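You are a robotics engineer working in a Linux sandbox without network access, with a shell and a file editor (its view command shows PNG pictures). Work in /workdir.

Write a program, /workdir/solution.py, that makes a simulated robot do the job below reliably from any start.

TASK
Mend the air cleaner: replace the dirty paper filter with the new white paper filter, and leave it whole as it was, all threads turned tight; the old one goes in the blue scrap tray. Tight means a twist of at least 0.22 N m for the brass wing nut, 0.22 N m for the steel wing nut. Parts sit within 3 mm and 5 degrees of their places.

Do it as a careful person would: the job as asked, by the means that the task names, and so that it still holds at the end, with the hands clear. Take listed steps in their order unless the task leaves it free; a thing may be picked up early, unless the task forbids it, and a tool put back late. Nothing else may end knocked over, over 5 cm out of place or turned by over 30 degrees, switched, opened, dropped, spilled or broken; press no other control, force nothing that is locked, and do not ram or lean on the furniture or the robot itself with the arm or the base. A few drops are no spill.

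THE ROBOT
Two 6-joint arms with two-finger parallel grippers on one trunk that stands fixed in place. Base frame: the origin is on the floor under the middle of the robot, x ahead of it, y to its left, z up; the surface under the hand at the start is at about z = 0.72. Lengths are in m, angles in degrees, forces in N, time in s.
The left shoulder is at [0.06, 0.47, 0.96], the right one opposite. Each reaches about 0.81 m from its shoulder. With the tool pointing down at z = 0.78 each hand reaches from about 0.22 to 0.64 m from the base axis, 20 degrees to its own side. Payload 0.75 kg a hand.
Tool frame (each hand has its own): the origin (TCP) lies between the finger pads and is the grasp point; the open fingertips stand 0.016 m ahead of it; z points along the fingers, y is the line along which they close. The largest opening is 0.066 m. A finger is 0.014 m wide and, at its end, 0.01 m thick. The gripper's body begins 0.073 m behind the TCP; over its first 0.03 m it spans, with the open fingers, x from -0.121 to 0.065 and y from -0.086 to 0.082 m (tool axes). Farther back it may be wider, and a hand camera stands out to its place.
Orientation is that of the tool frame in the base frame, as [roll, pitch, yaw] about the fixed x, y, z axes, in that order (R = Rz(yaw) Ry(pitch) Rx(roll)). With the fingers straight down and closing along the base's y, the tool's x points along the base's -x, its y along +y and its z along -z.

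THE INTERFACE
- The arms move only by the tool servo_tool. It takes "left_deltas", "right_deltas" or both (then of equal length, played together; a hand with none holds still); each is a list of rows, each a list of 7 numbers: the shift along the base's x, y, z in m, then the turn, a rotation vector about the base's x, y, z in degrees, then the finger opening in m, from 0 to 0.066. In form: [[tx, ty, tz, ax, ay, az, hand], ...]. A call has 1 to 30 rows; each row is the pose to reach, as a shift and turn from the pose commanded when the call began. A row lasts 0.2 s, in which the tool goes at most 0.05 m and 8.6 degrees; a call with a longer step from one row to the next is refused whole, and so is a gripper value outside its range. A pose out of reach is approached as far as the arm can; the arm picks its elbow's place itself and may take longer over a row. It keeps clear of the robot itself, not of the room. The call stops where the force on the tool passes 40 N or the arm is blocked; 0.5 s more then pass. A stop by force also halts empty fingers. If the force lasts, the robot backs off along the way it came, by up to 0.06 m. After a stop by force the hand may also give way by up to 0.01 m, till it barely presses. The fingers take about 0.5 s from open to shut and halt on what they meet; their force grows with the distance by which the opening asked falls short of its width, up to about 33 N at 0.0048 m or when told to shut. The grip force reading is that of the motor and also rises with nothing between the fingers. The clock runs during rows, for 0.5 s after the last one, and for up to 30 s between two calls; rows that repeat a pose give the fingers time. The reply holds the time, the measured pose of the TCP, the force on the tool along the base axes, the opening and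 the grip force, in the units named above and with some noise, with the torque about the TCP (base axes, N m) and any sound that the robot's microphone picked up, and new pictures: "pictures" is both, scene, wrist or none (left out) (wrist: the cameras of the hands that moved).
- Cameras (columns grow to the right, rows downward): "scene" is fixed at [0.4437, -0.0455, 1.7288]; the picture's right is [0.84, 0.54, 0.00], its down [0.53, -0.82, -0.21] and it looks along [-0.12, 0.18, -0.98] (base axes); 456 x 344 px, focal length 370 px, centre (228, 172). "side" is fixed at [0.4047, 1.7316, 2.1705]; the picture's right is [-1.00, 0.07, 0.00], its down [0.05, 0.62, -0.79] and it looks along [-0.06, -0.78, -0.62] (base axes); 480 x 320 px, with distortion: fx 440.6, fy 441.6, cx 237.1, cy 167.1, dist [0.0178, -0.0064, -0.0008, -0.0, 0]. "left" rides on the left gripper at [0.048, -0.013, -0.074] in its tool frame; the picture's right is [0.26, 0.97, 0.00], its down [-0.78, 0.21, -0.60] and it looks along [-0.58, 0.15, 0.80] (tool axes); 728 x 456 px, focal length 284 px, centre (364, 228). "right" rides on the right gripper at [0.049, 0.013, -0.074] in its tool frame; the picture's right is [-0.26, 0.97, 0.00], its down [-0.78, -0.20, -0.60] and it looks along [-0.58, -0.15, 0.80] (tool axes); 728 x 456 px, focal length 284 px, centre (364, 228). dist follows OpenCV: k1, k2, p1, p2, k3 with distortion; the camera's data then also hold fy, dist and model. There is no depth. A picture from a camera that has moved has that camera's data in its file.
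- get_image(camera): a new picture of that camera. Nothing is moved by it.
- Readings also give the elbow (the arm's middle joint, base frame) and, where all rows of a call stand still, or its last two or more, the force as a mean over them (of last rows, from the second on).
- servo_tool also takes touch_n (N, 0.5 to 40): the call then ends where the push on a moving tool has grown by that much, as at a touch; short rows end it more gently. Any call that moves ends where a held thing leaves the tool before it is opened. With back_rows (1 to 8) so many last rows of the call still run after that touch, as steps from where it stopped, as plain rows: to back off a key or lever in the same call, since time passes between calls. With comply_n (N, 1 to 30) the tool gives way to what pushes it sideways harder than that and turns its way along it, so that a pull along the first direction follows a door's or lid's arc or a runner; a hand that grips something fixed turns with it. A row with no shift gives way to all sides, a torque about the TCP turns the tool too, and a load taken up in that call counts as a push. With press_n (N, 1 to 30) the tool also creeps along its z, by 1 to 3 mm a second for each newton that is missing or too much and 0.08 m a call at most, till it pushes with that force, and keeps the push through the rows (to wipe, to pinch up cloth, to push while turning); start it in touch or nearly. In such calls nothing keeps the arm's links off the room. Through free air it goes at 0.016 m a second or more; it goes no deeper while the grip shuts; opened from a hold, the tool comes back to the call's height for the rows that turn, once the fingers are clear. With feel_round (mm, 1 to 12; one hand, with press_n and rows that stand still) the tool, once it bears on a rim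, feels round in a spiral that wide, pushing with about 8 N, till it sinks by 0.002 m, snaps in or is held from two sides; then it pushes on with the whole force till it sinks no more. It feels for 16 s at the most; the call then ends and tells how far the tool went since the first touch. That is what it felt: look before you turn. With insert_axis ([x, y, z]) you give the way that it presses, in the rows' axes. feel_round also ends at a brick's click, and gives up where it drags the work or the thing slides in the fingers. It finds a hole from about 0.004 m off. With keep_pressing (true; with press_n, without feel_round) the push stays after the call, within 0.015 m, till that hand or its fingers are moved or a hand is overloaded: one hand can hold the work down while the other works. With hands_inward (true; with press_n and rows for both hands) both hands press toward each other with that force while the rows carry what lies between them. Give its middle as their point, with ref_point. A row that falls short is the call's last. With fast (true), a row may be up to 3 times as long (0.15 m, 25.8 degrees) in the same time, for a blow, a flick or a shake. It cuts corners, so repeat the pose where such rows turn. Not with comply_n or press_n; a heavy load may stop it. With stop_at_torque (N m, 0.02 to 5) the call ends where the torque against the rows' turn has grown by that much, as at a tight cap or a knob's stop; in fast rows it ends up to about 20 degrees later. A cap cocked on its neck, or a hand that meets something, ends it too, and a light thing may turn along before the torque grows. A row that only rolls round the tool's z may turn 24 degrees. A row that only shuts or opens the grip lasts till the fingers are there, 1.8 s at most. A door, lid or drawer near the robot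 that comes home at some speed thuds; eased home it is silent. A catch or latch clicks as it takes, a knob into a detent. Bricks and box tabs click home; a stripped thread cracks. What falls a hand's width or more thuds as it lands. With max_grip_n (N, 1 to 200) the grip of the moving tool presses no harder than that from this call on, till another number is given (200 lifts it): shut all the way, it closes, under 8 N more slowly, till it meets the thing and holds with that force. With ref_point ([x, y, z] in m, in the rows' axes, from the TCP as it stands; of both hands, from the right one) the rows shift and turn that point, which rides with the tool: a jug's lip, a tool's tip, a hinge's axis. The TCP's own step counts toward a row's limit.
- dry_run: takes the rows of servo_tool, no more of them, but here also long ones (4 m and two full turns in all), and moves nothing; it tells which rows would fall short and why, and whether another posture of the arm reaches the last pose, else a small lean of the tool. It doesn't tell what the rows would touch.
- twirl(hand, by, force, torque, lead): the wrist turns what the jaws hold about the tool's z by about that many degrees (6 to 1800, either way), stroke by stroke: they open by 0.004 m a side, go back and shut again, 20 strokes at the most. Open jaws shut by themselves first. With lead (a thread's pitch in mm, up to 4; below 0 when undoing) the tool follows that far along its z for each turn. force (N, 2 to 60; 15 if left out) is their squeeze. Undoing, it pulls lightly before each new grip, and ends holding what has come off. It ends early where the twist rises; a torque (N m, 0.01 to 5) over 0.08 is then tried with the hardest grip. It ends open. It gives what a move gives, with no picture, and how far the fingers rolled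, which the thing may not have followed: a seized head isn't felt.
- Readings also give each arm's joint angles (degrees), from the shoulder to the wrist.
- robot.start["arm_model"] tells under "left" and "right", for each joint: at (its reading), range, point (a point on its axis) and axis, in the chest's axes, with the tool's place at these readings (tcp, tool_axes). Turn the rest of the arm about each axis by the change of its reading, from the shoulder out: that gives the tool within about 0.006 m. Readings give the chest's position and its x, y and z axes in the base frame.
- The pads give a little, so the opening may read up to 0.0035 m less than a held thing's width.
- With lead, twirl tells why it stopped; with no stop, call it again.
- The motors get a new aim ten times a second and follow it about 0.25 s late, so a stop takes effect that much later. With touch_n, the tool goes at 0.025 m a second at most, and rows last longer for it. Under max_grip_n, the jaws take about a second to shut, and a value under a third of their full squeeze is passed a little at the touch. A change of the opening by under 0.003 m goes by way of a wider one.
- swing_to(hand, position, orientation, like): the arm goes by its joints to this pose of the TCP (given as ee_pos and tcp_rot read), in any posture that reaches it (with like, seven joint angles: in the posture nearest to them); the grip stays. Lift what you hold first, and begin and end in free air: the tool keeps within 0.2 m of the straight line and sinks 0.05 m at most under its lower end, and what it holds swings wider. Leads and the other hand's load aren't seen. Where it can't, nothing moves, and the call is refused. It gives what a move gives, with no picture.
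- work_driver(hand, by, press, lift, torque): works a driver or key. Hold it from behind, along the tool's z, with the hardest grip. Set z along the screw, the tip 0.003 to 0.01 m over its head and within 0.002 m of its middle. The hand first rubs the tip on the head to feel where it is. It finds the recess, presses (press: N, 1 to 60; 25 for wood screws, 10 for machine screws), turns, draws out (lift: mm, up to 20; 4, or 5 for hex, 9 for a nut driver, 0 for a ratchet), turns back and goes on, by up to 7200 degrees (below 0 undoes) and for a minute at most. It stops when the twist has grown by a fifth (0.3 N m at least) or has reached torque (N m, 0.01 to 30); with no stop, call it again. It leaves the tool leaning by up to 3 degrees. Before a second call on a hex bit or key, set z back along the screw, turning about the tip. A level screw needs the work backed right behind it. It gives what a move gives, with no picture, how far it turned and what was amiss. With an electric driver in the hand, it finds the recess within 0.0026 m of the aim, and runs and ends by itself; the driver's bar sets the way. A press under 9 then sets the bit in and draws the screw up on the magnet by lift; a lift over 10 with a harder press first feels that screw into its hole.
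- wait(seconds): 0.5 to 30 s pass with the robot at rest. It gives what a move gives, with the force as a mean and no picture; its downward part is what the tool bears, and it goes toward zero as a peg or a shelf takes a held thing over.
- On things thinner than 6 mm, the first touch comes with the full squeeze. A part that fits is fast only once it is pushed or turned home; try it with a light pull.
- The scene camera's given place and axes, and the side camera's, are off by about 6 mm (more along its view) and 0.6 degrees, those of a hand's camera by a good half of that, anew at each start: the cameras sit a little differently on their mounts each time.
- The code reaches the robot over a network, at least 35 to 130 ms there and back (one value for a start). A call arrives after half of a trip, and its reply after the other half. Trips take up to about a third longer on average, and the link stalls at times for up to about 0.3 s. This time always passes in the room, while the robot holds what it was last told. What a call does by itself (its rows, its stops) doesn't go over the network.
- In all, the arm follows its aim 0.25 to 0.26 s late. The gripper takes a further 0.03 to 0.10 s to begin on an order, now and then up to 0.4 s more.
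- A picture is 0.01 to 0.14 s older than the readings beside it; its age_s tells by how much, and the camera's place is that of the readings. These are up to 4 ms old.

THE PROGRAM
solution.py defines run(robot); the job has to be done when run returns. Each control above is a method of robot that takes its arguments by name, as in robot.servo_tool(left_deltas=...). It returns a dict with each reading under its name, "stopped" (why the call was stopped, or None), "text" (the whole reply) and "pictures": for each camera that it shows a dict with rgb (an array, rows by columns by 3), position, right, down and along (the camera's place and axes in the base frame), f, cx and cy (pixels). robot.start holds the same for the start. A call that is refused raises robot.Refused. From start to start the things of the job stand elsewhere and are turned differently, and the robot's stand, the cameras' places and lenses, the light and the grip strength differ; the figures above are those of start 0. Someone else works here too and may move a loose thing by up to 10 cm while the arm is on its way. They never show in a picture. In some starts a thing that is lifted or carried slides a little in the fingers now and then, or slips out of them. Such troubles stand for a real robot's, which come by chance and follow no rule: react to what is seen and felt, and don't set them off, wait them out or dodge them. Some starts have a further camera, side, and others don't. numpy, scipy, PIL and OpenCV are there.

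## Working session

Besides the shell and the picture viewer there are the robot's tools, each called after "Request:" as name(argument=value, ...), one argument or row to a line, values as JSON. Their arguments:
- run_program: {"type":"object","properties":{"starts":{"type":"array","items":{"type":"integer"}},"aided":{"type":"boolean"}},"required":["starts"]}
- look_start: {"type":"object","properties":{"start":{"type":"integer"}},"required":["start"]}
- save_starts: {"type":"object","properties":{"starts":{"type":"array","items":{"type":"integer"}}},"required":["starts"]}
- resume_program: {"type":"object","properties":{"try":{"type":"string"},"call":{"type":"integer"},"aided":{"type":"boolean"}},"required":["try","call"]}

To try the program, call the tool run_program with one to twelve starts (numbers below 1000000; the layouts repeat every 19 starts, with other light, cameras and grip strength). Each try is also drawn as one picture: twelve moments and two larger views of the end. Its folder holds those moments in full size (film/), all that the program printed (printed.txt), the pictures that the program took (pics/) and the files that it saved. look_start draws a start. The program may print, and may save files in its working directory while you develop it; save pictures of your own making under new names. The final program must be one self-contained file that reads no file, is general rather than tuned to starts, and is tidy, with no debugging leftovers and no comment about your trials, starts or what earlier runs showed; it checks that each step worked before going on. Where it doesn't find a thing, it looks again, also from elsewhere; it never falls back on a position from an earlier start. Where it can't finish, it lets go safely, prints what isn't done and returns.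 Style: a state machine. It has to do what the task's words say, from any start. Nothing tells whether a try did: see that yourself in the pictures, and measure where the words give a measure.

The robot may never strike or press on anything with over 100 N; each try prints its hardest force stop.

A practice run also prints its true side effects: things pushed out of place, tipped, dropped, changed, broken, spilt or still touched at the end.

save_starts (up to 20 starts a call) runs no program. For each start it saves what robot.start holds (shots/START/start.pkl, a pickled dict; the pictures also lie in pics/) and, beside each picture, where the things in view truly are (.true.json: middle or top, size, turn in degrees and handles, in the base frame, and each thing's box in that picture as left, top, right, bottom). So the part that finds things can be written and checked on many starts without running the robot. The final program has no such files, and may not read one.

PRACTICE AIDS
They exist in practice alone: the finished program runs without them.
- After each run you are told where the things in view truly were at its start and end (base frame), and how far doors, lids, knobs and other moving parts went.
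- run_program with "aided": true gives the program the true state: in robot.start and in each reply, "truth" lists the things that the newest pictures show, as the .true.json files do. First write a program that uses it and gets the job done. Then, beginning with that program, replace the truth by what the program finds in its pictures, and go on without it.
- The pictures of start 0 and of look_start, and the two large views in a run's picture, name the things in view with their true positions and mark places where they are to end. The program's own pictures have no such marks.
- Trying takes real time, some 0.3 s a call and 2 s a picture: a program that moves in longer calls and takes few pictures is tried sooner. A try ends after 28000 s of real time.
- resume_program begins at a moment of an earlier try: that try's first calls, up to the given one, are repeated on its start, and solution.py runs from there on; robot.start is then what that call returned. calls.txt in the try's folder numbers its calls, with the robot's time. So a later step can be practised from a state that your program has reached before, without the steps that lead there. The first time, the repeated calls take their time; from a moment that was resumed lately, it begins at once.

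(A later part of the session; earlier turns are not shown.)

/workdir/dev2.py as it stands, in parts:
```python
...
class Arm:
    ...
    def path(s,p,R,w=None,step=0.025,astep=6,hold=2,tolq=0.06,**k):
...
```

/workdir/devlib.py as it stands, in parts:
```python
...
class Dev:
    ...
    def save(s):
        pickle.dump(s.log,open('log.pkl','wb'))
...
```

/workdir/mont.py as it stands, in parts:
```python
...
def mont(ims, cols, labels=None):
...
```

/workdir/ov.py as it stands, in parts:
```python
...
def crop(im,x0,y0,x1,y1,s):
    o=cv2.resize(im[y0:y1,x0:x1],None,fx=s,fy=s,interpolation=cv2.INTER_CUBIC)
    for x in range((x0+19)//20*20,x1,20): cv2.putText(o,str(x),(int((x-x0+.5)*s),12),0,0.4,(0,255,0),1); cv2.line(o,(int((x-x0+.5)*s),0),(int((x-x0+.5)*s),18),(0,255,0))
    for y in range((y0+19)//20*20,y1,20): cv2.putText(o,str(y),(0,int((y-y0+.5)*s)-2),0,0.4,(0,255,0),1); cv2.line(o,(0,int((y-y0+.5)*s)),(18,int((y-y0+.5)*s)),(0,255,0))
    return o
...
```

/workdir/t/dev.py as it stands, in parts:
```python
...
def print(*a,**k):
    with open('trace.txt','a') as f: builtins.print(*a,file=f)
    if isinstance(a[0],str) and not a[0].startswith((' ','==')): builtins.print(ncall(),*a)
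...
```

View /workdir/runs/050_start210/film.png

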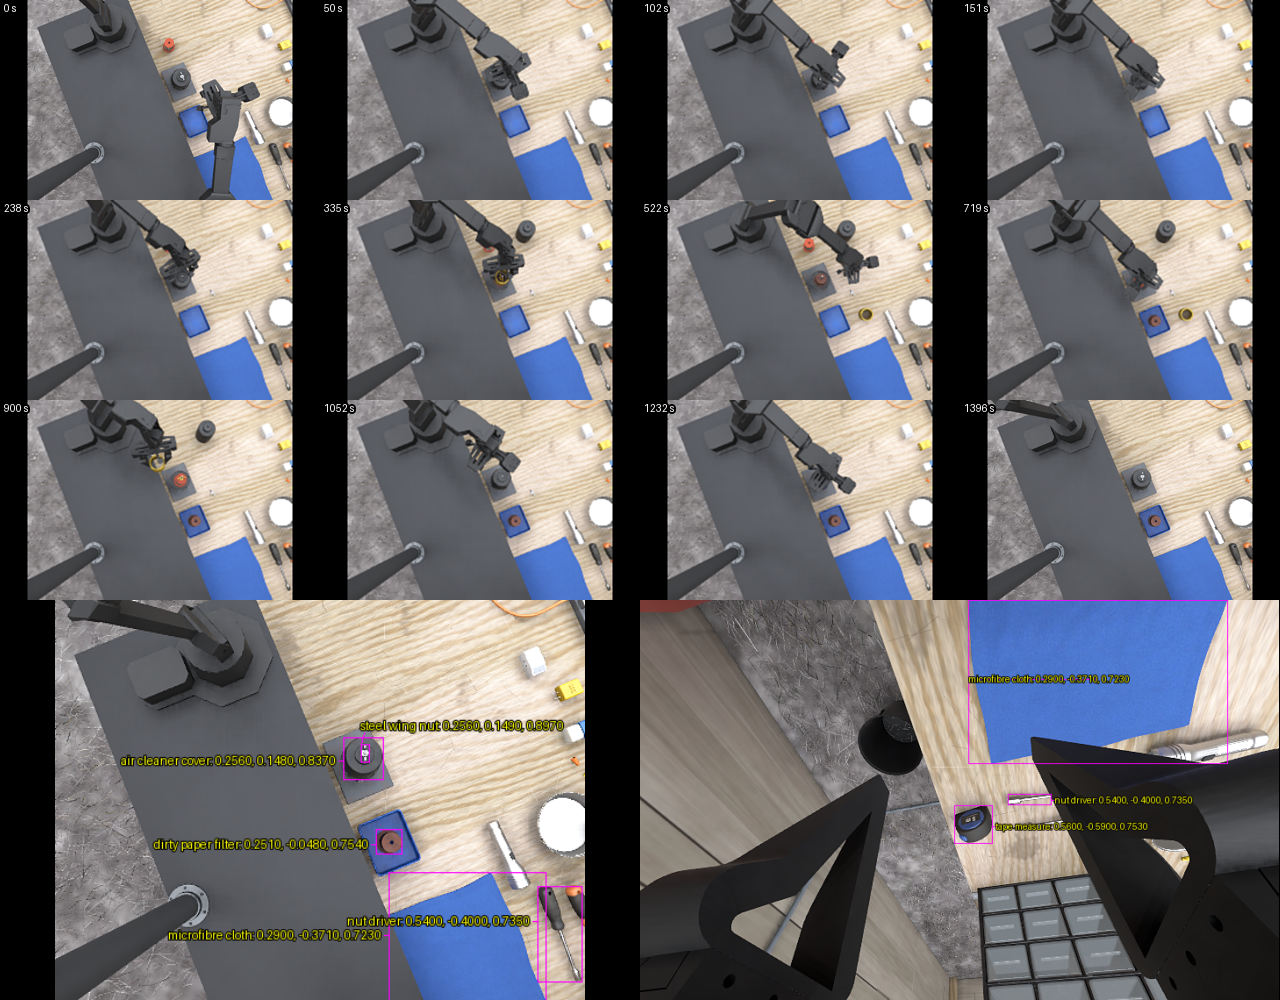

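```bash
cd /workdir && python3 - <<'EOF'
from PIL import Image, ImageDraw
import glob
ims=[]
for s in range(200,212):
    f=sorted(glob.glob(f'runs/050_start{s}/film/*.png'))[-1]
    im=Image.open(f).convert('RGB'); 
    ImageDraw.Draw(im).text((4,4),str(s),fill=(255,255,0)); ims.append(im)
print(ims[0].size)
w,h=ims[0].size
M=Image.new('RGB',(w*4,h*3))
for i,im in enumerate(ims): M.paste(im,((i%4)*w,(i//4)*h))
M.thumbnail((1800,1400)); M.save('tmp/a.png')
EOF
cat t/drop.py; cat res.sh; cat vv.py; cat t/dev.py; head -5 runs/050_start208/calls.txt; ls runs/050_start208/pics | wc -l
```

```text
(640, 400)
import random
DROP=[False]; RNG=random.Random()
_hp=Hand.play
def _play(self,commands,hold=1):
    commands=list(commands)
    if DROP[0] and len(commands)>6:
        DROP[0]=False; k=RNG.randint(0,len(commands)-4); part=self.part
        if k: _hp(self,commands[:k],0)
        print(f'DROP {part.name} row {k}/{len(commands)} at {_mm(self.held.pos)} rel {_mm(self.held.pos-_JOB[0].cleaner.pose.pos)}')
        self.opening=part.opening; Arm.play(self,commands[k:k+2],0); self.meant=self.angles
        raise Trouble('dropped')
    _hp(self,commands,hold)
Hand.play=_play
def ttruth(job,part):
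    return truth(job.link,TN[part.name]+('' if part is not COVER else ''))
def run(robot):
    job=Job(robot); RNG.seed(str(robot.start['left_ee_pos']))
    job.step(); S=[]
    while job.state not in (State.END,State.LEAVE):
        if job.state in (State.SET_DOWN,State.PUT_ON):
            part,hand=job.part,job.hand; print(f'== {ncall()} DROPPING {part.name}')
            ckpt(f'{ncall()}_{job.state.name}',job)
            DROP[0]=True; rot=grasp_pose(np.zeros(3),job.plan.leave.heading,job.plan.lean).rot
            spot=job.plan.leave.spot
            with suppress(Trouble): hand.go(hand.chain.eased(hand.carrying(spot+UP*0.055 if spot is not None else job.on_axis(STUD_TOP+0.025),rot)))
            DROP[0]=False
            job.failed=job.state; job.state=State.RECOVER; job.surveyed=False; ckpt(f'{ncall()}_RECOVER',job)
            hand.part=None; hand.rest()
            job.link.call('get_image',camera='scene'); n=ncall(); t=ttruth(job,part); print(f'FELL {part.name} scene {n}',t and {k:t[k] for k in ('centre','yaw','tilt')},t and _mm(np.array(t['centre'])-job.cleaner.pose.pos))
            if not t:
                if part in (NEW_FILTER,): break
                job.bench.standing[part]=Pose([0.1,0,0.72])
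            else:
                c=np.array(t['centre']); h=min(job.hands,key=lambda h:np.linalg.norm(c-h.chain.shoulder))
                with suppress(Trouble):
                    for lean,z in ((0,0.24),):
                        h.go(h.chain.eased(grasp_pose(np.array([*c[:2],0.72+z]),h.chain.azimuth(c),lean))); h.look(); _rec(h,[]); S.append((part.name,n,ncall(),t))
                        if np.linalg.norm((c-job.cleaner.pose.pos)[:2])>0.15:
                            h.move(h.chain.eased(grasp_pose(np.array([*c[:2],0.72+0.14]),h.chain.azimuth(c),lean))); h.look(); _rec(h,[]); S.append((part.name,n,ncall(),t))
                pickle.dump(S,open('fell.pkl','wb')); savelog()
                job.bench.standing[part]=Pose([*c[:2],0.72])
                if np.linalg.norm((c-job.cleaner.pose.pos)[:2])<0.04 and c[2]>0.78: print('ON CLEANER'); break
            if part is NEW_FILTER: break
            if part is OLD_FILTER: job.finished.add(part)
            job.state=State.CHOOSE; job.surveyed=True
        else: job.step()
    savelog()
#!/bin/bash
# res.sh run ckname [stop-expression] : build a resuming solution
cd /workdir; st=${1##*_}
cat > /tmp/res_tail.py <<EOT
def run(robot):
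    import glob
    job=restore(robot,'$1','$2')
    if not hasattr(job,'first_scene'):
        job.first_scene=View(pickle.load(open(glob.glob('/workdir/runs/*_$st/ref.pkl')[0],'rb'))); job.first_scene.camera=job.first_scene.camera.shifted(job.scene_shift)
        job.bench.reckon_heights(job.cleaner.pose)
    part=job.part
    ${4:-pass}
    while job.state is not State.END and not (${3:-False}): job.step()
EOT
./mk.sh t/dev.py /tmp/res_tail.py
# vv.py run calls(comma) cols box scale : overlay of recorded fits
exec(open('/workdir/off.py').read())
import json
from mont import mont
from ov import gam
def picfile(run,n,off=0):
    d=glob.glob(f'/workdir/runs/{run}*')[0]; L=pickle.load(open(d+'/log.pkl','rb'))
    off=min(int(f.split('ck_')[1].split('_')[0]) for f in glob.glob(d+'/ck_*'))
    k=sum(1 for e in L[:n-off] if e[0]=='get_image')
    fs=[f for f in sorted(glob.glob(d+'/pics/*.png'),key=lambda f:int(os.path.basename(f).split('_')[0])) if not os.path.basename(f).startswith('000')]
    return fs[k-1]
def loadpic(f):
    j=json.load(open(f[:-4]+'.json')); j['rgb']=cv2.imread(f)[:,:,::-1].copy(); return j
def recs(run): return pickle.load(open(glob.glob(f'/workdir/runs/{run}*')[0]+'/views.pkl','rb'))
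def getview(run,n,off=0):
    r=[r for r in recs(run) if r[0]==n][-1]; v=View(loadpic(picfile(run,n,off))); v.tool=Pose(r[2],r[3]); v.camera=v.tool@Pose(r[4],r[5]); v.blind=finger_mask(v,v.tool,r[6]); v.width=r[6]
    return v,[(eval(a),Pose(b,c)) for a,b,c in r[7]]
def draw(view,items,box=None,sc=2,g=0.6,dots=True):
    im=gam(view.rgb[:,:,::-1],g).copy()
    x0,y0,x1,y1=box or (0,0,im.shape[1],im.shape[0])
    im=cv2.resize(im[y0:y1,x0:x1],None,fx=sc,fy=sc,interpolation=cv2.INTER_CUBIC)
    for i,((t,pose),col) in enumerate(zip(items,[(0,0,255),(0,255,0),(255,0,255),(255,255,0),(0,128,255)]*3)):
        v=view
        for k,(t2,p2) in enumerate(items):
            if k!=i: v=v.behind(t2.shape,p2)
        P,_=trace(v,t.shape,pose); U=view.project(P)
        for u in U[view.clear(U)]:
            if dots: cv2.circle(im,(int((u[0]-x0+.5)*sc*16-8),int((u[1]-y0+.5)*sc*16-8)),16,col,-1,cv2.LINE_AA,4)
    return im
if __name__=='__main__':
    run=sys.argv[1]; ns=list(map(int,sys.argv[2].split(','))); cols=int(sys.argv[3])
    box=list(map(int,sys.argv[4].split(','))) if len(sys.argv)>4 and sys.argv[4]!='-' else None; sc=float(sys.argv[5]) if len(sys.argv)>5 else 1
    off=int(sys.argv[6]) if len(sys.argv)>6 else 0
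    cv2.imwrite('/workdir/tmp/a.png',mont([draw(*getview(run,n,off),box,sc) for n in ns],cols,[str(n) for n in ns]))
# ---- tracing
_T0=time.time(); _JOB=[None]
import builtins
def print(*a,**k):
    with open('trace.txt','a') as f: builtins.print(*a,file=f)
    if isinstance(a[0],str) and not a[0].startswith((' ','==')): builtins.print(ncall(),*a)
def _mm(v): return np.round(np.asarray(v)*1000,1)
TN={'steel wing nut':'steel','brass wing nut':'brass','cover':'cover','foam sleeve':'foam','dirty filter':'dirty','new filter':'white'}
def tline(L,names=None):
    b=truth(L,'cleaner base'); out=[]
    for k,n in TN.items():
        t=truth(L,n)
        if t and (names is None or k in names):
            c=np.array(t['centre']); rel=b is not None and np.linalg.norm(c[:2]-b['centre'][:2])<0.03
            out.append(f"{n}{'@' if rel else ' '}{np.round((c[:2]-(b['centre'][:2] if rel else 0))*1000).astype(int)} z{round((t['foot_top_z'][0]-0.72)*1000)} t{t.get('tilt')}"+(f" y{t.get('yaw')}" if 'nut' in k else ''))
    if b and 'truth' in L.readings: out.append(f"base {b['centre'][:2]} y{b['yaw']}")
    return ' | '.join(out)
def _wrap(cls,name,after):
    f=getattr(cls,name)
    def g(self,*a,**k):
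        n=ncall(); t=time.process_time()
        try: r=f(self,*a,**k)
        except Trouble:
            after(self,'TROUBLE',n,a,k); raise
        after(self,r,n,a,k); return r
    setattr(cls,name,g)
_fit=fit; _SUP=[]
def fit(*a,**k):
    r=_fit(*a,**k); _SUP.append(round(r[1],2)); return r
def _sups():
    s=list(_SUP); _SUP.clear(); return ' '.join(map(str,s if len(s)<12 else s[:4]+['..',len(s),'..']+s[-5:]))
_look=Hand.look; _VIEWS=[]
def _look2(self):
    v=_look(self); self._n=ncall(); return v
Hand.look=_look2
def _seth(self,view):
    n=len(_SUP); _sh0(self,view); best=max(_SUP[n:]); _SUP[n:]=[f'H{best}/{len(_SUP)-n}']
_sh0=Hand.see_hold; Hand.see_hold=_seth
def _sep(self,*a):
    n=len(_SUP); r=_sp0(self,*a); best=max(_SUP[n:]); _SUP[n:]=[f'{a[2].name[0]}{best}'+('' if r else '!')]; return r
_sp0=Cleaner.see_part; Cleaner.see_part=_sep
def _rec(h,items): 
    _VIEWS.append((h._n,h.side,h.pose.pos,h.pose.rot,h.mount.pos,h.mount.rot,h.read('width'),items)); pickle.dump(_VIEWS,open('views.pkl','wb'))
def _it(t,P): return (_named(t),P.pos,P.rot)
def _insp(c,r,n,a,k):
    h=a[0]
    print(f" {ncall()} inspect {'ok' if isinstance(r,View) else r} site {_mm(c.pose.pos)} y{c.pose.yaw:.1f} sag {np.degrees(h.sag).round(1)}",' '.join(f"{p.name[:5]}{_mm(c.parts[p].pos)}" for p in c.showing),
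      (f"HELD {_mm((c.pose.inverse()@h.held).pos)} tilt {_mm(c.pose.rot.T@h.held.axis*0.0573)[:2]} hold {_mm(h.hold.pos)}" if h.part else ''),_sups())
    if 'truth' in h.link.readings: print('        T',tline(h.link))
    _rec(h,[_it(BASE,c.pose)]+[_it(p,c.place_of(p)) for p in c.showing]+([_it(h.part,h.held)] if h.part else []))
_wrap(Cleaner,'inspect',_insp)
def _sob(j,r,n,a,k):
    print(f" {ncall()} bench {r if r=='TROUBLE' else (_mm(r.pos),round(r.yaw))}",'' if r=='TROUBLE' or not r.tilted else r.axis.round(2),_sups(),'T',tline(j.link,[j.part.name])); _rec(j.hand,[] if r=='TROUBLE' else [_it(j.part,r)])
_wrap(Job,'see_on_bench',_sob)
def _sh(h,r,n,a,k):
    if r=='TROUBLE' or not a[0].screen.pieces:
        print(f" {ncall()} hold {r or ''} {_mm(h.hold.pos)} ax {np.degrees(h.hold.axis[:2]).round(1)} w {h.read('width')}",_sups(),'T',tline(h.link,[h.part.name])); _rec(h,[_it(h.part,h.held)])
_wrap(Hand,'see_hold',_sh)
_wrap(Arm,'trim',lambda s,r,n,a,k: print(f" {ncall()} trim {ncall()-n} rounds left {_mm(s.steps_to(a[0],a[1])[1])}"))
_wrap(Arm,'slide',lambda s,r,n,a,k: print(f" {ncall()} slide {r} off {_mm(s.pose.pos-a[0].pos)} F {s.read('contact_force')}"+(f" h {_JOB[0].height*1000:.1f}" if s.part else '')))
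_wrap(Arm,'dip',lambda s,r,n,a,k: print(f" {ncall()} dip F {s.read('contact_force')} h {_JOB[0].height*1000:.1f} at {_mm((_JOB[0].cleaner.pose.inverse()@s.pose).at(a[0]))}"))
_wrap(Arm,'grip',lambda s,r,n,a,k: print(f" {ncall()} grip {a} w {s.read('width')} f {s.read('gripper_force')}"))
_wrap(Job,'turn_to',lambda j,r,n,a,k: print(f" {ncall()} turn {r} roll {j.hand.angles[5]:.1f} tw {j.hand.twist:.2f} w {j.hand.read('width')} at {_mm(j.hand.pose.pos-j.cleaner.pose.pos)} F {j.hand.read('contact_force')}"))
def _cr(j,r,n,a,k): print(f" {ncall()} creep {r} idle {a[0]:.2f}",[(round(-o[j.hand.side+'_joint angles'][6]*j.hand.outward,1),o[j.hand.side+'_moment'][2]) for _,_,o in LOG[n-CALL0[0]:] if o])
_wrap(Job,'creep',_cr)
_wrap(Cleaner,'bears',lambda s,r,n,a,k: print(f' {ncall()} bears {a[1].name} {r}',_mm(s.parts[a[1]].pos-UP*a[1].seat) if r is True else '',_sups()))
_wrap(Job,'search',lambda s,r,n,a,k: print(f' {ncall()} search {a[0].name}',r if r=='TROUBLE' else (_mm(r.pos),r.axis.round(2),round(r.yaw)),_sups(),'T',tline(s.link,[a[0].name])))
_lf=loose_fits
def loose_fits(v,part,point,reach):
    h=next(h for h in _JOB[0].hands if not h.resting); _SUP.clear(); R=[]
    for r in _lf(v,part,point,reach):
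        R.append(r)
        if r[1]>0.86: break
    r,s=best_of(R); print(f' {ncall()} loose {h.side} at {_mm(point)}',r and (_mm(r.pos),r.axis.round(2)),_sups()); _rec(h,[_it(part,r)] if r else []); return R
def _sc(c,r,n,a,k):
    m=len(_SUP); P=c.parts[a[2]]; print(f' {ncall()} crooked {a[2].name} {r} {_mm(P.pos)} ax {P.axis.round(2)}',_sups())
_wrap(Cleaner,'see_crooked',_sc)
def _tb(name):
    f=getattr(Job,name)
    def g(self):
        try: return f(self)
        except Trouble: raise
        except Exception:
            import traceback; print('BUG '+traceback.format_exc()); raise
    setattr(Job,name,g)
for _s in State:
    if _s is not State.END: _tb(_s.name.lower())
_step=Job.step
def _step2(self):
    _JOB[0]=self; tag=f"{ncall()}_{self.state.name}"
    print(f"== {ncall()} {self.state.name} {self.part.name if self.part else ''} sim {self.link.readings['time_s']:.0f} real {time.time()-_T0:.0f}",flush=True)
    if self.first_scene: self.first_scene._slopes={}
    if self.state not in (State.LEAVE,): ckpt(tag,self)
    was=self.state; _step(self)
    if was is State.CHOOSE and self.plan: p=self.plan; print('   plan',p.hand.side,'lean',p.lean,'take',round(wrap(p.take.heading)),p.take.spot,'slanting'*p.take.slanting,'leave',round(wrap(p.leave.heading)),p.leave.spot)
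    savelog()
Job.step=_step2
_ft=find_tray
def find_tray(*a):
    r=_ft(*a); print(f' {ncall()} tray',_mm(a[1].pos),r and _mm(r.pos)); return r
def resume(robot,run,name,stop=None):
    job=restore(robot,run,name)
    while job.state is not State.END and not (stop and stop(job)): job.step()
_wrap(Arm,'nudge',lambda s,r,n,a,k: print(f" {ncall()} nudge {a[0]} in {ncall()-n} z",[round(o[s.side+'_ee_pos'][2]*1000,1) for _,_,o in LOG[n-CALL0[0]-1:] if o],'F',s.read('contact_force')))
1 2.3 s swing_to
2 4.5 s swing_to
3 4.6 s get_image
4 12.7 s servo_tool
5 12.8 s get_image
244
```

View /workdir/tmp/a.png

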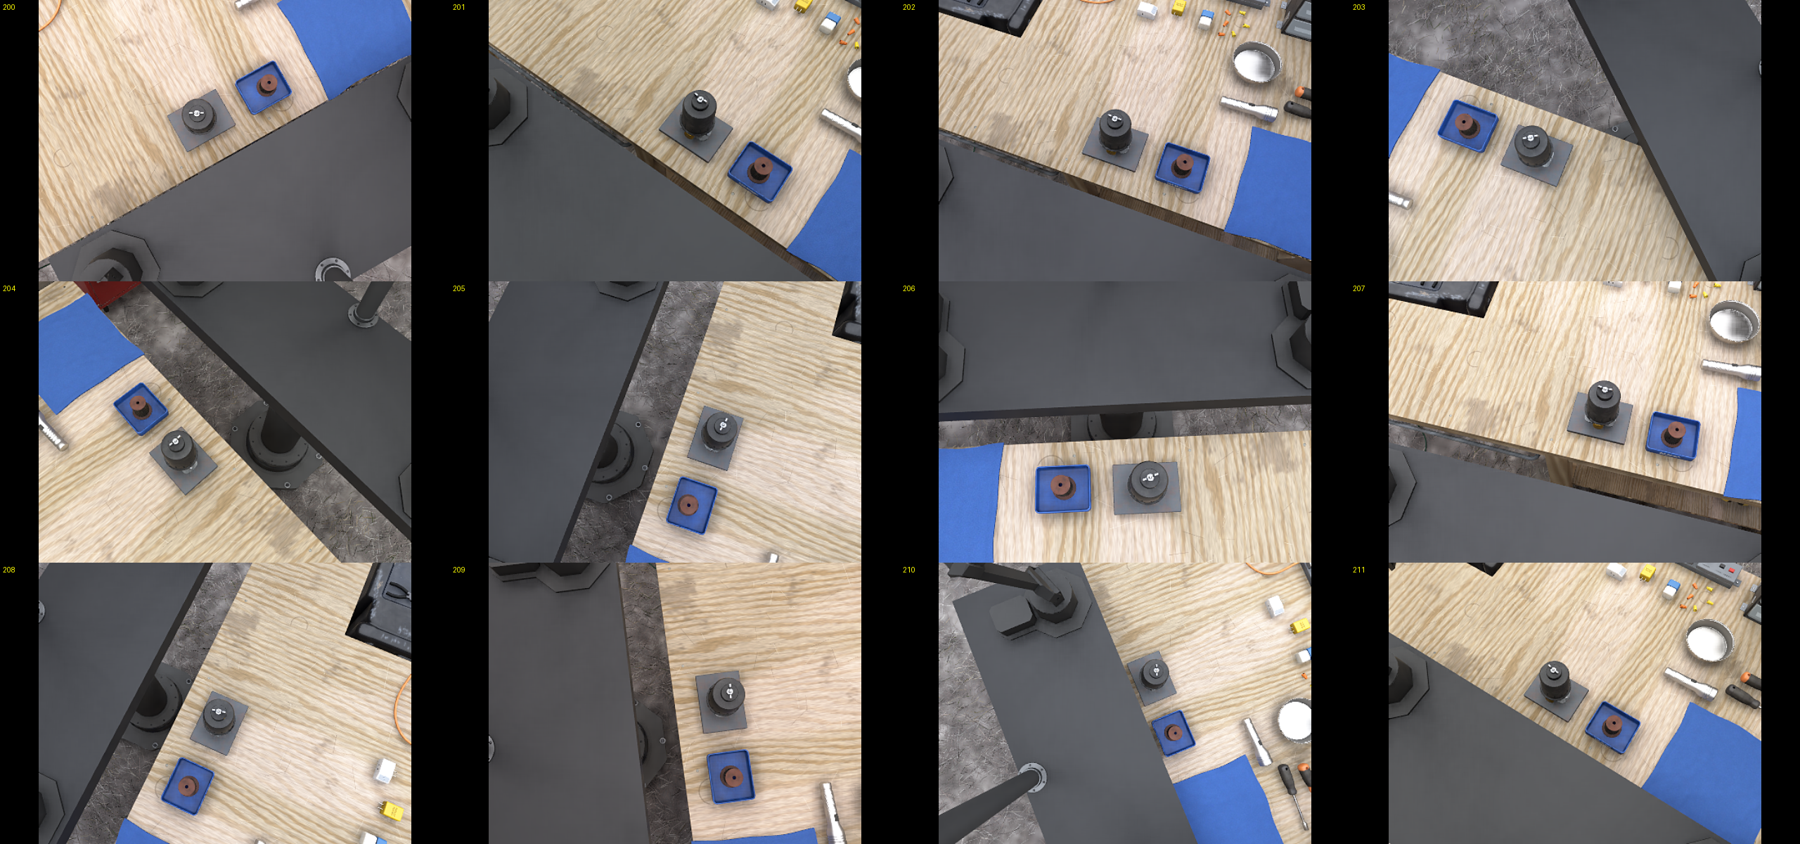

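```bash
cd /workdir && python3 - <<'EOF'
from PIL import Image, ImageDraw
import glob
box={201:(265,110,385,230),202:(220,140,340,260),207:(325,110,445,230),211:(210,130,330,250)}
M=Image.new('RGB',(360*4,720))
for i,(s,b) in enumerate(box.items()):
    fs=sorted(glob.glob(f'runs/050_start{s}/film/*.png'))
    for j,f in enumerate((fs[0],fs[-1])):
        im=Image.open(f).convert('RGB').crop(b).resize((360,360),Image.BICUBIC); ImageDraw.Draw(im).text((4,4),f'{s} {f[-12:]}',fill=(255,0,0)); M.paste(im,(i*360,j*360))
M.save('tmp/b.png')
EOF
ls runs/050_start200/pics | tail -40 | tr '\n' ' '; grep -c get_image runs/050_start2*/calls.txt; cat runs/050_start200/pics/$(ls runs/050_start200/pics | tail -2 | head -1); cat mont.py; cat devh.py
```

```text
591_left.json 591_left.png 594_left.json 594_left.png 596_left.json 596_left.png 602_left.json 602_left.png 604_left.json 604_left.png 606_left.json 606_left.png 614_left.json 614_left.png 620_left.json 620_left.png 625_left.json 625_left.png 627_left.json 627_left.png 639_left.json 639_left.png 641_left.json 641_left.png 653_left.json 653_left.png 655_left.json 655_left.png 657_left.json 657_left.png 659_left.json 659_left.png 671_left.json 671_left.png 673_left.json 673_left.png 676_left.json 676_left.png 742_left.json 742_left.png runs/050_start200/calls.txt:95
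runs/050_start201/calls.txt:110
runs/050_start202/calls.txt:104
runs/050_start203/calls.txt:98
runs/050_start204/calls.txt:95
runs/050_start205/calls.txt:96
runs/050_start206/calls.txt:95
runs/050_start207/calls.txt:95
runs/050_start208/calls.txt:118
runs/050_start209/calls.txt:96
runs/050_start210/calls.txt:118
runs/050_start211/calls.txt:95
{"position": [0.3446, 0.1336, 1.0128], "right": [0.6744, -0.7374, -0.0354], "down": [-0.574, -0.5538, 0.6032], "along": [-0.4645, -0.3866, -0.7967], "f": 284.5, "cx": 364.0, "cy": 228.0, "age_s": 0.048}import cv2, numpy as np, sys
def mont(ims, cols, labels=None):
    h=max(i.shape[0] for i in ims); w=max(i.shape[1] for i in ims)
    rows=(len(ims)+cols-1)//cols
    M=np.zeros((rows*h,cols*w,3),np.uint8)
    for k,im in enumerate(ims):
        r,c=divmod(k,cols)
        M[r*h:r*h+im.shape[0],c*w:c*w+im.shape[1]]=im
        if labels: cv2.putText(M,str(labels[k]),(c*w+4,r*h+16),cv2.FONT_HERSHEY_SIMPLEX,0.55,(0,255,255),2)
    return M
def plot(series, size=(520,170), title='', line=True):
    """series: list of (x,y,color)"""
    W,H=size; im=np.full((H,W,3),255,np.uint8)
    xs=np.concatenate([np.asarray(s[0],float) for s in series]); ys=np.concatenate([np.asarray(s[1],float) for s in series])
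    x0,x1,y0,y1=xs.min(),xs.max()+1e-9,ys.min(),ys.max()+1e-9
    f=lambda x,y:(int(45+(x-x0)/(x1-x0)*(W-55)),int(H-18-(y-y0)/(y1-y0)*(H-30)))
    if y0<0<y1: cv2.line(im,f(x0,0),f(x1,0),(200,200,200))
    if x0<0<x1: cv2.line(im,f(0,y0),f(0,y1),(200,200,200))
    for x,y,c in series:
        P=[f(a,b) for a,b in zip(x,y)]
        for i,p in enumerate(P):
            cv2.circle(im,p,2,c,-1)
            if line and i: cv2.line(im,P[i-1],p,c,1)
    t=lambda s,p:cv2.putText(im,s,p,cv2.FONT_HERSHEY_SIMPLEX,0.38,(0,0,0),1)
    t('%.3g'%y1,(1,14));t('%.3g'%y0,(1,H-18));t('%.3g'%x0,(40,H-4));t('%.3g'%x1,(W-45,H-4));t(title,(W//2-30,H-4))
    cv2.rectangle(im,(0,0),(W-1,H-1),(0,0,0))
    return im


# ======== development harness
import pickle, time, os
np.set_printoptions(precision=4,suppress=True,linewidth=200,legacy='1.25')
LOG=[]; CALL0=[0]
_call=Link.call
def _logged(self,name,**k):
    try: o=_call(self,name,**k)
    except Trouble:
        LOG.append((name,k,None)); raise
    LOG.append((name,k,{a:b for a,b in o.items() if a!='pictures'})); return o
Link.call=_logged
def ncall(): return CALL0[0]+len(LOG)
def extra(o): return ' | '.join(l for l in o['text'].split('\n') if not l.startswith(('left_','right_','time_s','chest','left joints','right joints')))
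def show(a,tag=''):
    print(ncall(),tag,a.read('ee_pos'),a.read('tcp_rot'),'F',a.read('contact_force'),'M',a.read('moment'),'w',a.read('width'),a.read('gripper_force'),'j7',a.read('joint angles')[6],extra(a.link.readings))
def perr(P,G): return np.round((P.pos-G.pos)*1000,1),np.round(np.degrees(turn_vector(P.rot@G.rot.T)),1)
def savelog(): pickle.dump(LOG,open('log.pkl','wb'))
Link.__getstate__=lambda s:{'readings':{k:v for k,v in s.readings.items() if k!='pictures'}}
_G=globals()
def _named(o):
    for n,v in _G.items():
        if v is o and not n.startswith('_'): return n
class _P(pickle.Pickler):
    def persistent_id(s,o):
        if isinstance(o,Enum): return 'State.'+o.name
        if isinstance(o,Thing) or (callable(o) and getattr(o,'__module__','')==_G['__name__'] and hasattr(o,'__name__')): return _named(o)
class _U(pickle.Unpickler):
    def persistent_load(s,n): return eval(n,_G)
def ckpt(name,obj):
    with open(f'ck_{name}.pkl','wb') as f: _P(f).dump((ncall(),obj))
def restore(robot,run,name):
    import glob
    n,obj=_U(open(glob.glob(f'/workdir/runs/{run}*/ck_{name}.pkl')[0],'rb')).load(); CALL0[0]=n
    L=obj['L'] if isinstance(obj,dict) else obj.link
    if hasattr(obj,'tray'): obj.bench.tray=obj.tray
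    L.robot=robot; return obj
def truth(L,name):
    for t in L.readings.get('truth',[]):
        if name in t['name']: return t
def ptruth(L,*names):
    for n in names:
        t=truth(L,n)
        if t: print('     truth',t['name'],t.get('centre'),'yaw',t.get('yaw'),'tilt',t.get('tilt'),t.get('size'),t.get('foot_top_z'))
Planner.failures=Counter()
Job.detours=Counter(); Stop.axis=UP
Bench.bulky=True
```

View /workdir/tmp/b.png

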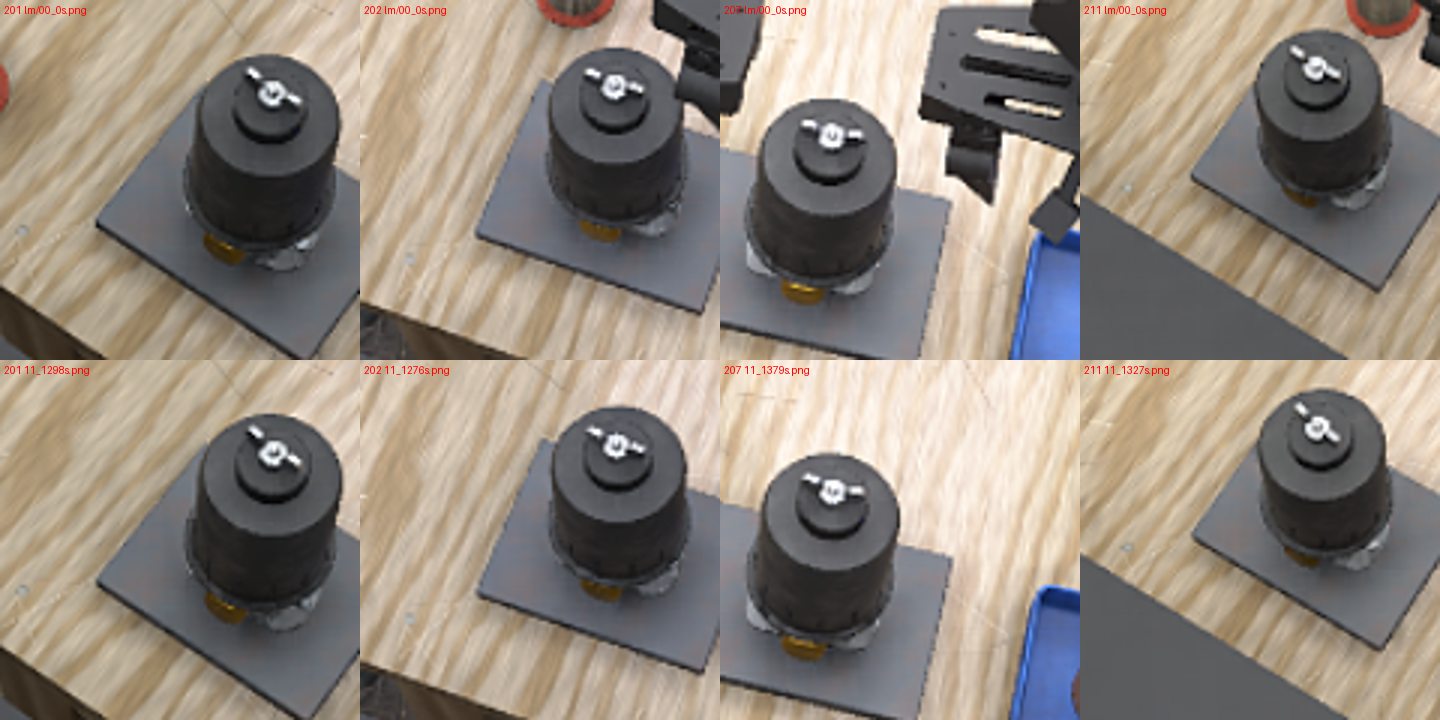

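```bash
cd /workdir && python3 - <<'EOF'
import cv2,glob,os,numpy as np
from mont import mont
ims=[];lab=[]
for s in range(200,212):
    fs=sorted(glob.glob(f'runs/050_start{s}/pics/*.png'),key=lambda f:int(os.path.basename(f).split('_')[0]))
    best=None
    for f in fs[len(fs)//2:]:
        if 'scene' in f: continue
        im=cv2.imread(f); h=cv2.cvtColor(im,cv2.COLOR_BGR2HSV)
        y=(h[...,0]>18)&(h[...,0]<35)&(h[...,1]>150)&(h[...,2]>90)
        r=((h[...,0]<10)|(h[...,0]>172))&(h[...,1]>130)&(h[...,2]>110)
        n,L,st,c=cv2.connectedComponentsWithStats(cv2.dilate(y.astype(np.uint8),np.ones((5,5))))
        if n<2: continue
        k=1+np.argmax(st[1:,4]); x,yy,w,hh,a=st[k]
        if a>2500 and r[max(yy-10,0):yy+hh,x:x+w].sum()>900: best=(f,x+w//2,yy+hh//2); 
        if best and best[0]==f: (ims_s:=locals().setdefault(f'c{s}',[])).append(best)
    f,x,y=locals()[f'c{s}'][-2] if len(locals()[f'c{s}'])>1 else best
    im=cv2.copyMakeBorder(cv2.imread(f),120,120,120,120,0)[y:y+240,x:x+240]
    ims.append(cv2.resize(im,None,fx=1.4,fy=1.4)); lab.append(f'{s} {os.path.basename(f)}')
cv2.imwrite('tmp/a.png',mont(ims,4,lab))
EOF
```

```text
(no output)
```

View /workdir/tmp/a.png

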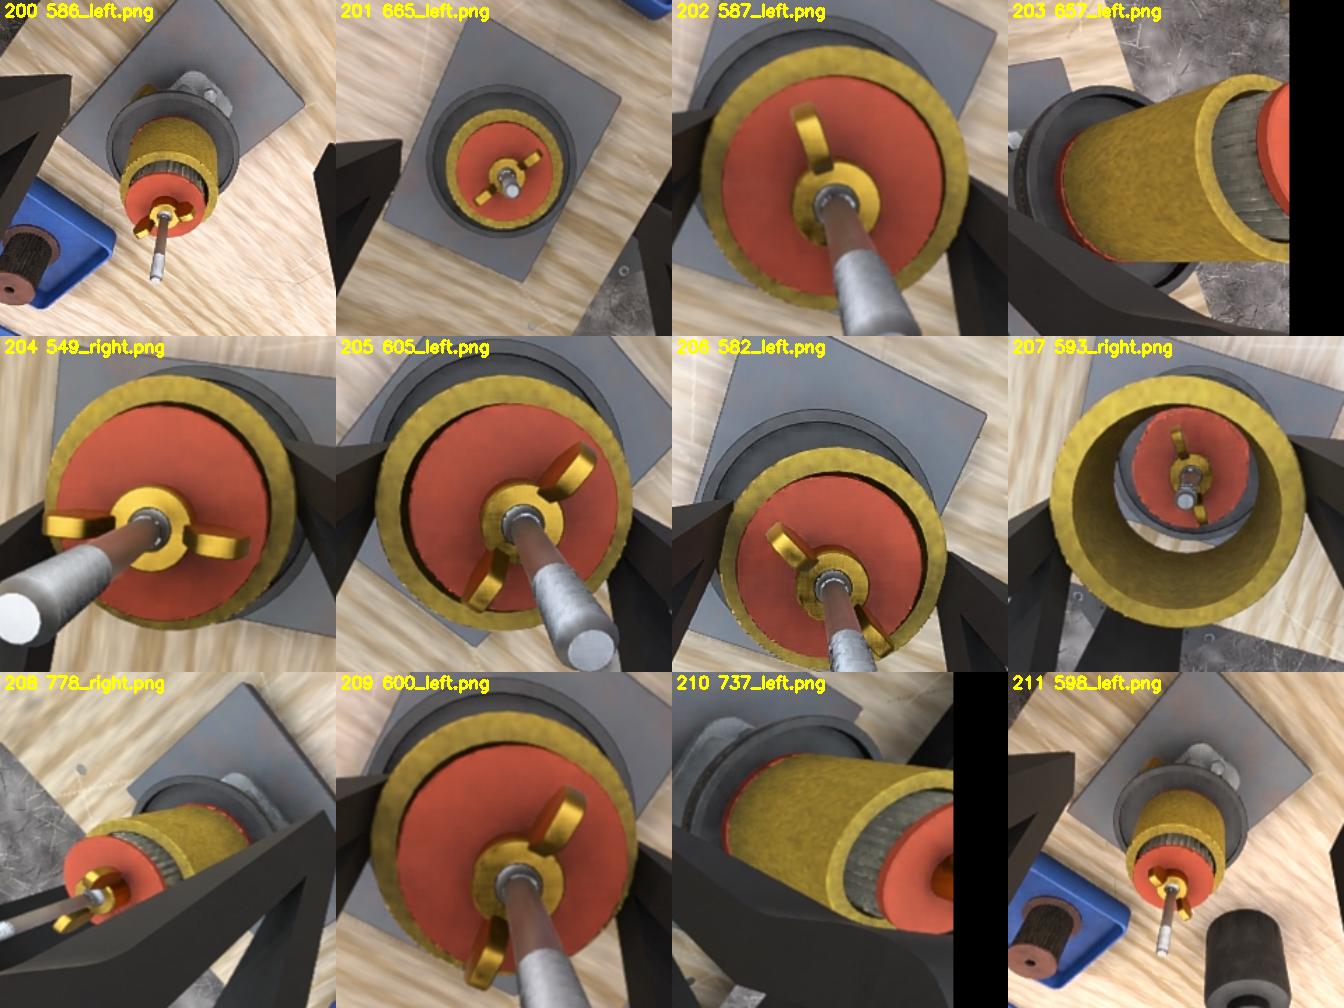

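```bash
cd /workdir && grep -H BREAK runs/*/trace.txt | cut -c1-420; ls -d runs/04[5-9]* | tr '\n' ' '; grep -H "slipped\|not in the fingers" runs/*/trace.txt | cut -c1-160
```

```text
runs/047_start147/trace.txt: 684 BREAK brass wing nut top 0.49 idle 0.03 peak -0.36 [(81.8, 0.04), (81.5, -0.01), (81.4, 0.05), (81.0, -0.02), (80.8, -0.04), (80.1, -0.05), (79.6, -0.11), (79.4, -0.08), (78.8, -0.09), (78.1, -0.07), (76.5, -0.07), (74.8, -0.06), (72.4, 0.01), (70.6, -0.01), (68.3, -0.05), (68.2, -0.01), (67.5, -0.06), (67.4, -0.07), (66.8, -0.08), (66.0, -0.14), (65.9, -0.11), (65.2, -0.2), (65.0, -0
runs/047_start147/trace.txt: 954 BREAK steel wing nut top 0.56 idle 0.07 peak -0.23 [(75.3, 0.09), (75.0, 0.11), (74.9, 0.14), (73.7, 0.06), (73.6, 0.04), (73.1, -0.0), (73.0, 0.05), (72.6, -0.03), (71.9, 0.08), (71.3, 0.08), (70.5, 0.06), (69.2, 0.07), (67.4, 0.03), (66.9, -0.0), (66.5, 0.05), (66.2, 0.04), (65.3, -0.04), (65.0, -0.05), (64.3, -0.08), (64.3, -0.05), (63.7, -0.06), (62.8, -0.15), (62.4, -0.12), (62.0
runs/047_start152/trace.txt: 515 BREAK brass wing nut top 0.55 idle 0.06 peak -0.29 [(75.3, 0.08), (75.2, 0.05), (75.1, 0.03), (74.7, -0.04), (74.3, -0.03), (74.0, -0.01), (73.1, -0.07), (72.1, -0.1), (72.1, -0.04), (71.8, -0.12), (71.7, -0.09), (70.9, -0.1), (69.7, 0.01), (68.4, -0.02), (68.0, -0.05), (67.7, -0.04), (66.9, -0.02), (66.4, -0.07), (65.8, -0.01), (65.2, -0.07), (64.8, -0.02), (64.3, -0.0), (63.5, 0.03)
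runs/047_start152/trace.txt: 774 BREAK steel wing nut top 0.53 idle 0.06 peak -0.15 [(91.6, 0.14), (91.3, 0.13), (90.7, 0.11), (90.3, 0.03), (89.7, -0.02), (89.3, -0.04), (89.0, -0.03), (88.1, -0.02), (86.6, -0.03), (84.6, 0.01), (82.7, -0.01), (80.8, -0.07), (80.5, -0.08), (79.9, -0.08), (79.2, -0.12), (79.0, -0.09), (78.3, -0.13), (77.9, -0.15), (77.7, -0.11)]
runs/047_start153/trace.txt: 496 BREAK brass wing nut top 0.54 idle 0.04 peak -0.17 [(86.2, 0.05), (85.9, 0.05), (85.6, 0.06), (84.5, -0.02), (84.3, -0.02), (84.4, -0.09), (83.4, -0.06), (83.3, -0.08), (82.0, -0.02), (80.4, 0.01), (78.7, -0.05), (78.5, -0.06), (77.7, -0.07), (76.5, 0.05), (75.2, 0.07), (73.3, 0.03), (72.8, 0.11), (72.2, -0.01), (72.0, -0.03), (71.9, -0.07), (71.3, -0.1), (71.2, -0.09), (70.7, -0.17),
runs/047_start153/trace.txt: 730 BREAK steel wing nut top 0.57 idle 0.08 peak -0.16 [(74.3, 0.17), (74.1, 0.08), (73.2, 0.07), (73.1, 0.06), (72.5, 0.0), (72.1, -0.02), (71.8, -0.07), (70.9, 0.07), (70.6, -0.03), (70.5, 0.01), (69.7, 0.0), (69.0, -0.0), (67.2, 0.05), (65.6, -0.07), (65.4, -0.03), (64.9, -0.1), (63.9, -0.05), (63.8, -0.09), (63.7, -0.04), (63.3, -0.08), (62.5, -0.11), (62.4, -0.09), (62.2, -0.16), (62
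runs/047_start157/trace.txt: 537 BREAK brass wing nut top 0.51 idle 0.05 peak -0.35 [(91.1, 0.05), (90.8, 0.01), (90.2, -0.04), (90.2, -0.01), (89.7, -0.03), (88.8, -0.04), (87.8, -0.13), (87.0, -0.07), (86.3, -0.1), (86.2, -0.02), (86.1, -0.11), (85.1, -0.07), (84.7, -0.01), (83.3, -0.09), (83.1, 0.03), (83.2, -0.06), (82.5, -0.11), (81.7, -0.03), (81.4, -0.08), (81.5, -0.02), (80.4, -0.01), (80.0, -0.04), (79.2, 0.
runs/047_start157/trace.txt: 880 BREAK steel wing nut top 0.56 idle 0.09 peak -0.17 [(87.6, 0.12), (87.4, 0.08), (87.1, 0.08), (86.5, 0.04), (86.4, 0.04), (86.0, 0.02), (85.5, -0.01), (85.1, -0.02), (85.0, -0.07), (84.5, -0.06), (83.6, -0.0), (82.6, -0.04), (82.4, 0.01), (82.3, -0.02), (81.5, 0.01), (81.0, 0.0), (80.3, -0.02), (79.7, -0.05), (79.5, -0.06), (78.6, -0.04), (78.2, -0.1), (78.1, -0.04), (77.4, -0.07), (7
runs/047_start160/trace.txt: 477 BREAK brass wing nut top 0.51 idle 0.04 peak -0.17 [(-16.2, 0.05), (-16.9, 0.05), (-18.0, -0.08), (-18.2, -0.05), (-18.5, -0.15), (-19.4, -0.06), (-19.6, -0.15), (-20.3, -0.08), (-21.1, -0.07), (-21.4, -0.17), (-22.3, -0.02)]
runs/047_start160/trace.txt: 897 BREAK steel wing nut top 0.58 idle 0.09 peak -0.29 [(-18.2, 0.37), (-18.5, 0.41), (-19.1, 0.41), (-20.2, 0.39), (-20.3, 0.45), (-20.5, 0.38), (-21.1, 0.38), (-21.6, 0.32), (-21.6, 0.29), (-21.6, 0.17), (-22.0, 0.15), (-22.1, 0.16), (-22.5, 0.04), (-22.7, 0.1), (-23.5, 0.05), (-23.6, 0.07), (-23.9, -0.04), (-24.3, -0.02), (-24.8, -0.02), (-25.5, -0.08), (-26.1, -0.07), (-26.8, 0.04), (
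runs/047_start165/trace.txt: 534 BREAK brass wing nut top 0.53 idle 0.08 peak -0.36 [(-23.3, 0.07), (-23.6, 0.02), (-23.8, 0.03), (-24.2, -0.0), (-24.6, -0.02), (-24.9, -0.04), (-25.7, -0.08), (-26.4, -0.07), (-26.5, -0.05), (-27.8, -0.07), (-28.0, -0.04), (-28.7, -0.06), (-29.5, -0.02), (-30.8, -0.05), (-31.3, -0.04), (-32.2, 0.03), (-33.1, 0.0), (-33.2, 0.02), (-33.7, -0.02), (-34.0, -0.02), (-34.7, 0.05), (-35.7, 
runs/047_start165/trace.txt: 873 BREAK steel wing nut top 0.54 idle 0.08 peak -0.34 [(88.8, 0.14), (88.1, 0.06), (87.5, 0.04), (87.4, 0.02), (86.8, 0.07), (86.2, -0.01), (85.9, 0.05), (85.3, 0.0), (84.9, -0.01), (84.4, 0.02), (83.5, 0.05), (82.2, -0.03), (81.7, -0.04), (81.3, -0.01), (80.4, -0.01), (79.2, -0.14), (79.0, -0.09), (78.2, -0.1), (77.6, -0.17), (77.5, -0.15), (76.7, -0.15), (76.2, -0.2), (75.4, -0.21), (7
runs/047_start166/trace.txt: 534 BREAK brass wing nut top 0.59 idle 0.08 peak -0.37 [(-23.2, 0.07), (-23.6, 0.07), (-24.2, -0.01), (-24.2, 0.05), (-24.6, -0.01), (-25.3, 0.02), (-25.5, -0.03), (-25.9, -0.07), (-26.0, -0.06), (-26.7, -0.09), (-27.3, -0.09), (-27.8, -0.1), (-28.2, -0.1), (-29.8, -0.08), (-31.7, -0.08), (-34.1, -0.01), (-35.8, -0.03), (-38.0, -0.08), (-38.2, -0.05), (-38.7, -0.13), (-39.2, -0.13), (-39.
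runs/047_start166/trace.txt: 842 BREAK steel wing nut top 0.53 idle 0.06 peak -0.35 [(67.7, 0.12), (67.5, 0.12), (66.9, 0.06), (66.8, 0.03), (66.4, -0.01), (66.0, -0.01), (65.6, 0.04), (64.8, -0.02), (64.3, 0.0), (63.9, 0.0), (63.0, -0.05), (62.7, -0.01), (62.4, -0.07), (61.8, -0.05), (61.3, -0.09), (61.1, -0.08), (60.6, -0.11), (60.2, -0.12), (59.7, -0.1), (59.0, -0.16), (58.8, -0.14), (58.2, -0.21), (58.0, -0.16), 
runs/047_start53/trace.txt: 541 BREAK brass wing nut top 0.56 idle 0.08 peak -0.17 [(79.3, 0.02), (79.1, 0.06), (78.6, -0.0), (78.3, -0.04), (78.0, -0.02), (77.4, -0.09), (77.3, 0.0), (76.8, -0.1), (76.2, -0.12), (75.9, -0.17), (75.3, -0.06)]
runs/047_start53/trace.txt: 815 BREAK steel wing nut top 0.53 idle 0.06 peak -0.34 [(81.2, 0.06), (80.9, 0.11), (80.2, 0.07), (80.0, 0.1), (79.7, -0.0), (79.1, 0.02), (78.7, -0.05), (78.3, 0.04), (77.9, -0.02), (77.5, -0.02), (76.9, 0.0), (76.2, -0.02), (76.2, -0.04), (75.5, -0.07), (75.2, -0.04), (74.7, -0.03), (73.4, -0.09), (73.2, -0.11), (72.7, -0.1), (72.0, -0.08), (70.5, -0.13), (70.2, -0.18), (70.1, -0.17), (6
runs/047_start58/trace.txt: 503 BREAK brass wing nut top 0.54 idle 0.08 peak -0.38 [(-11.8, 0.08), (-12.1, 0.07), (-12.2, 0.04), (-12.4, -0.05), (-12.7, -0.06), (-13.5, 0.01), (-13.8, -0.12), (-14.3, -0.11), (-15.4, 0.02), (-16.1, -0.12), (-16.5, -0.1), (-17.1, -0.11), (-17.7, -0.09), (-19.3, -0.07), (-21.0, -0.08), (-23.5, -0.04), (-25.3, -0.02), (-27.4, -0.1), (-27.5, -0.1), (-28.0, -0.1), (-28.7, -0.17), (-28.9, -
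runs/047_start58/trace.txt: 781 BREAK steel wing nut top 0.54 idle 0.06 peak -0.31 [(100.7, 0.12), (100.5, 0.07), (100.4, 0.11), (99.8, 0.02), (99.7, 0.05), (99.2, -0.0), (98.8, -0.0), (98.4, -0.05), (98.0, -0.04), (97.6, -0.07), (97.2, -0.05), (96.4, -0.07), (96.2, -0.06), (95.5, -0.07), (94.7, -0.04), (93.2, -0.01), (91.5, -0.09), (91.2, -0.07), (90.5, -0.1), (90.4, -0.09), (89.9, -0.14), (89.5, -0.13), (89.1, -0.1
runs/047_start71/trace.txt: 576 BREAK brass wing nut top 0.51 idle 0.04 peak -0.35 [(69.8, 0.1), (69.5, 0.09), (68.9, 0.01), (68.8, -0.06), (68.6, -0.06), (68.2, -0.12), (67.5, -0.08), (66.8, -0.07), (66.0, -0.11), (65.9, -0.07), (65.4, -0.14), (64.8, -0.1), (64.3, -0.06), (63.3, -0.05), (62.0, -0.08), (61.2, -0.03), (61.0, -0.03), (59.9, -0.02), (58.3, 0.06), (56.6, -0.02), (56.3, -0.02), (55.3, -0.03), (54.5, -0.03
runs/045_start147 runs/046_start147 runs/047_start147 runs/047_start152 runs/047_start153 runs/047_start157 runs/047_start160 runs/047_start165 runs/047_start166 runs/047_start53 runs/047_start58 runs/047_start71 runs/048_start14 runs/049_start147 runs/049_start169 runs/049_start170 runs/049_start173 runs/049_start175 runs/049_start181 runs/049_start183 runs/049_start184 runs/049_start185 runs/049_start71 runs/030_start25/trace.txt:SET_DOWN: the steel wing nut has slipped out of the fingers
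runs/030_start25/trace.txt:TIGHTEN: the brass wing nut has slipped out of the fingers
runs/030_start33/trace.txt:TIGHTEN: the brass wing nut has slipped out of the fingers
runs/030_start36/trace.txt:UNSCREW: the steel wing nut has slipped out of the fingers
runs/039_start71/trace.txt:LIFT_OFF: the dirty filter has slipped out of the fingers
runs/049_start173/trace.txt:LIFT_OFF: the dirty filter has slipped out of the fingers
runs/049_start175/trace.txt:LIFT_OFF: the dirty filter has slipped out of the fingers
```

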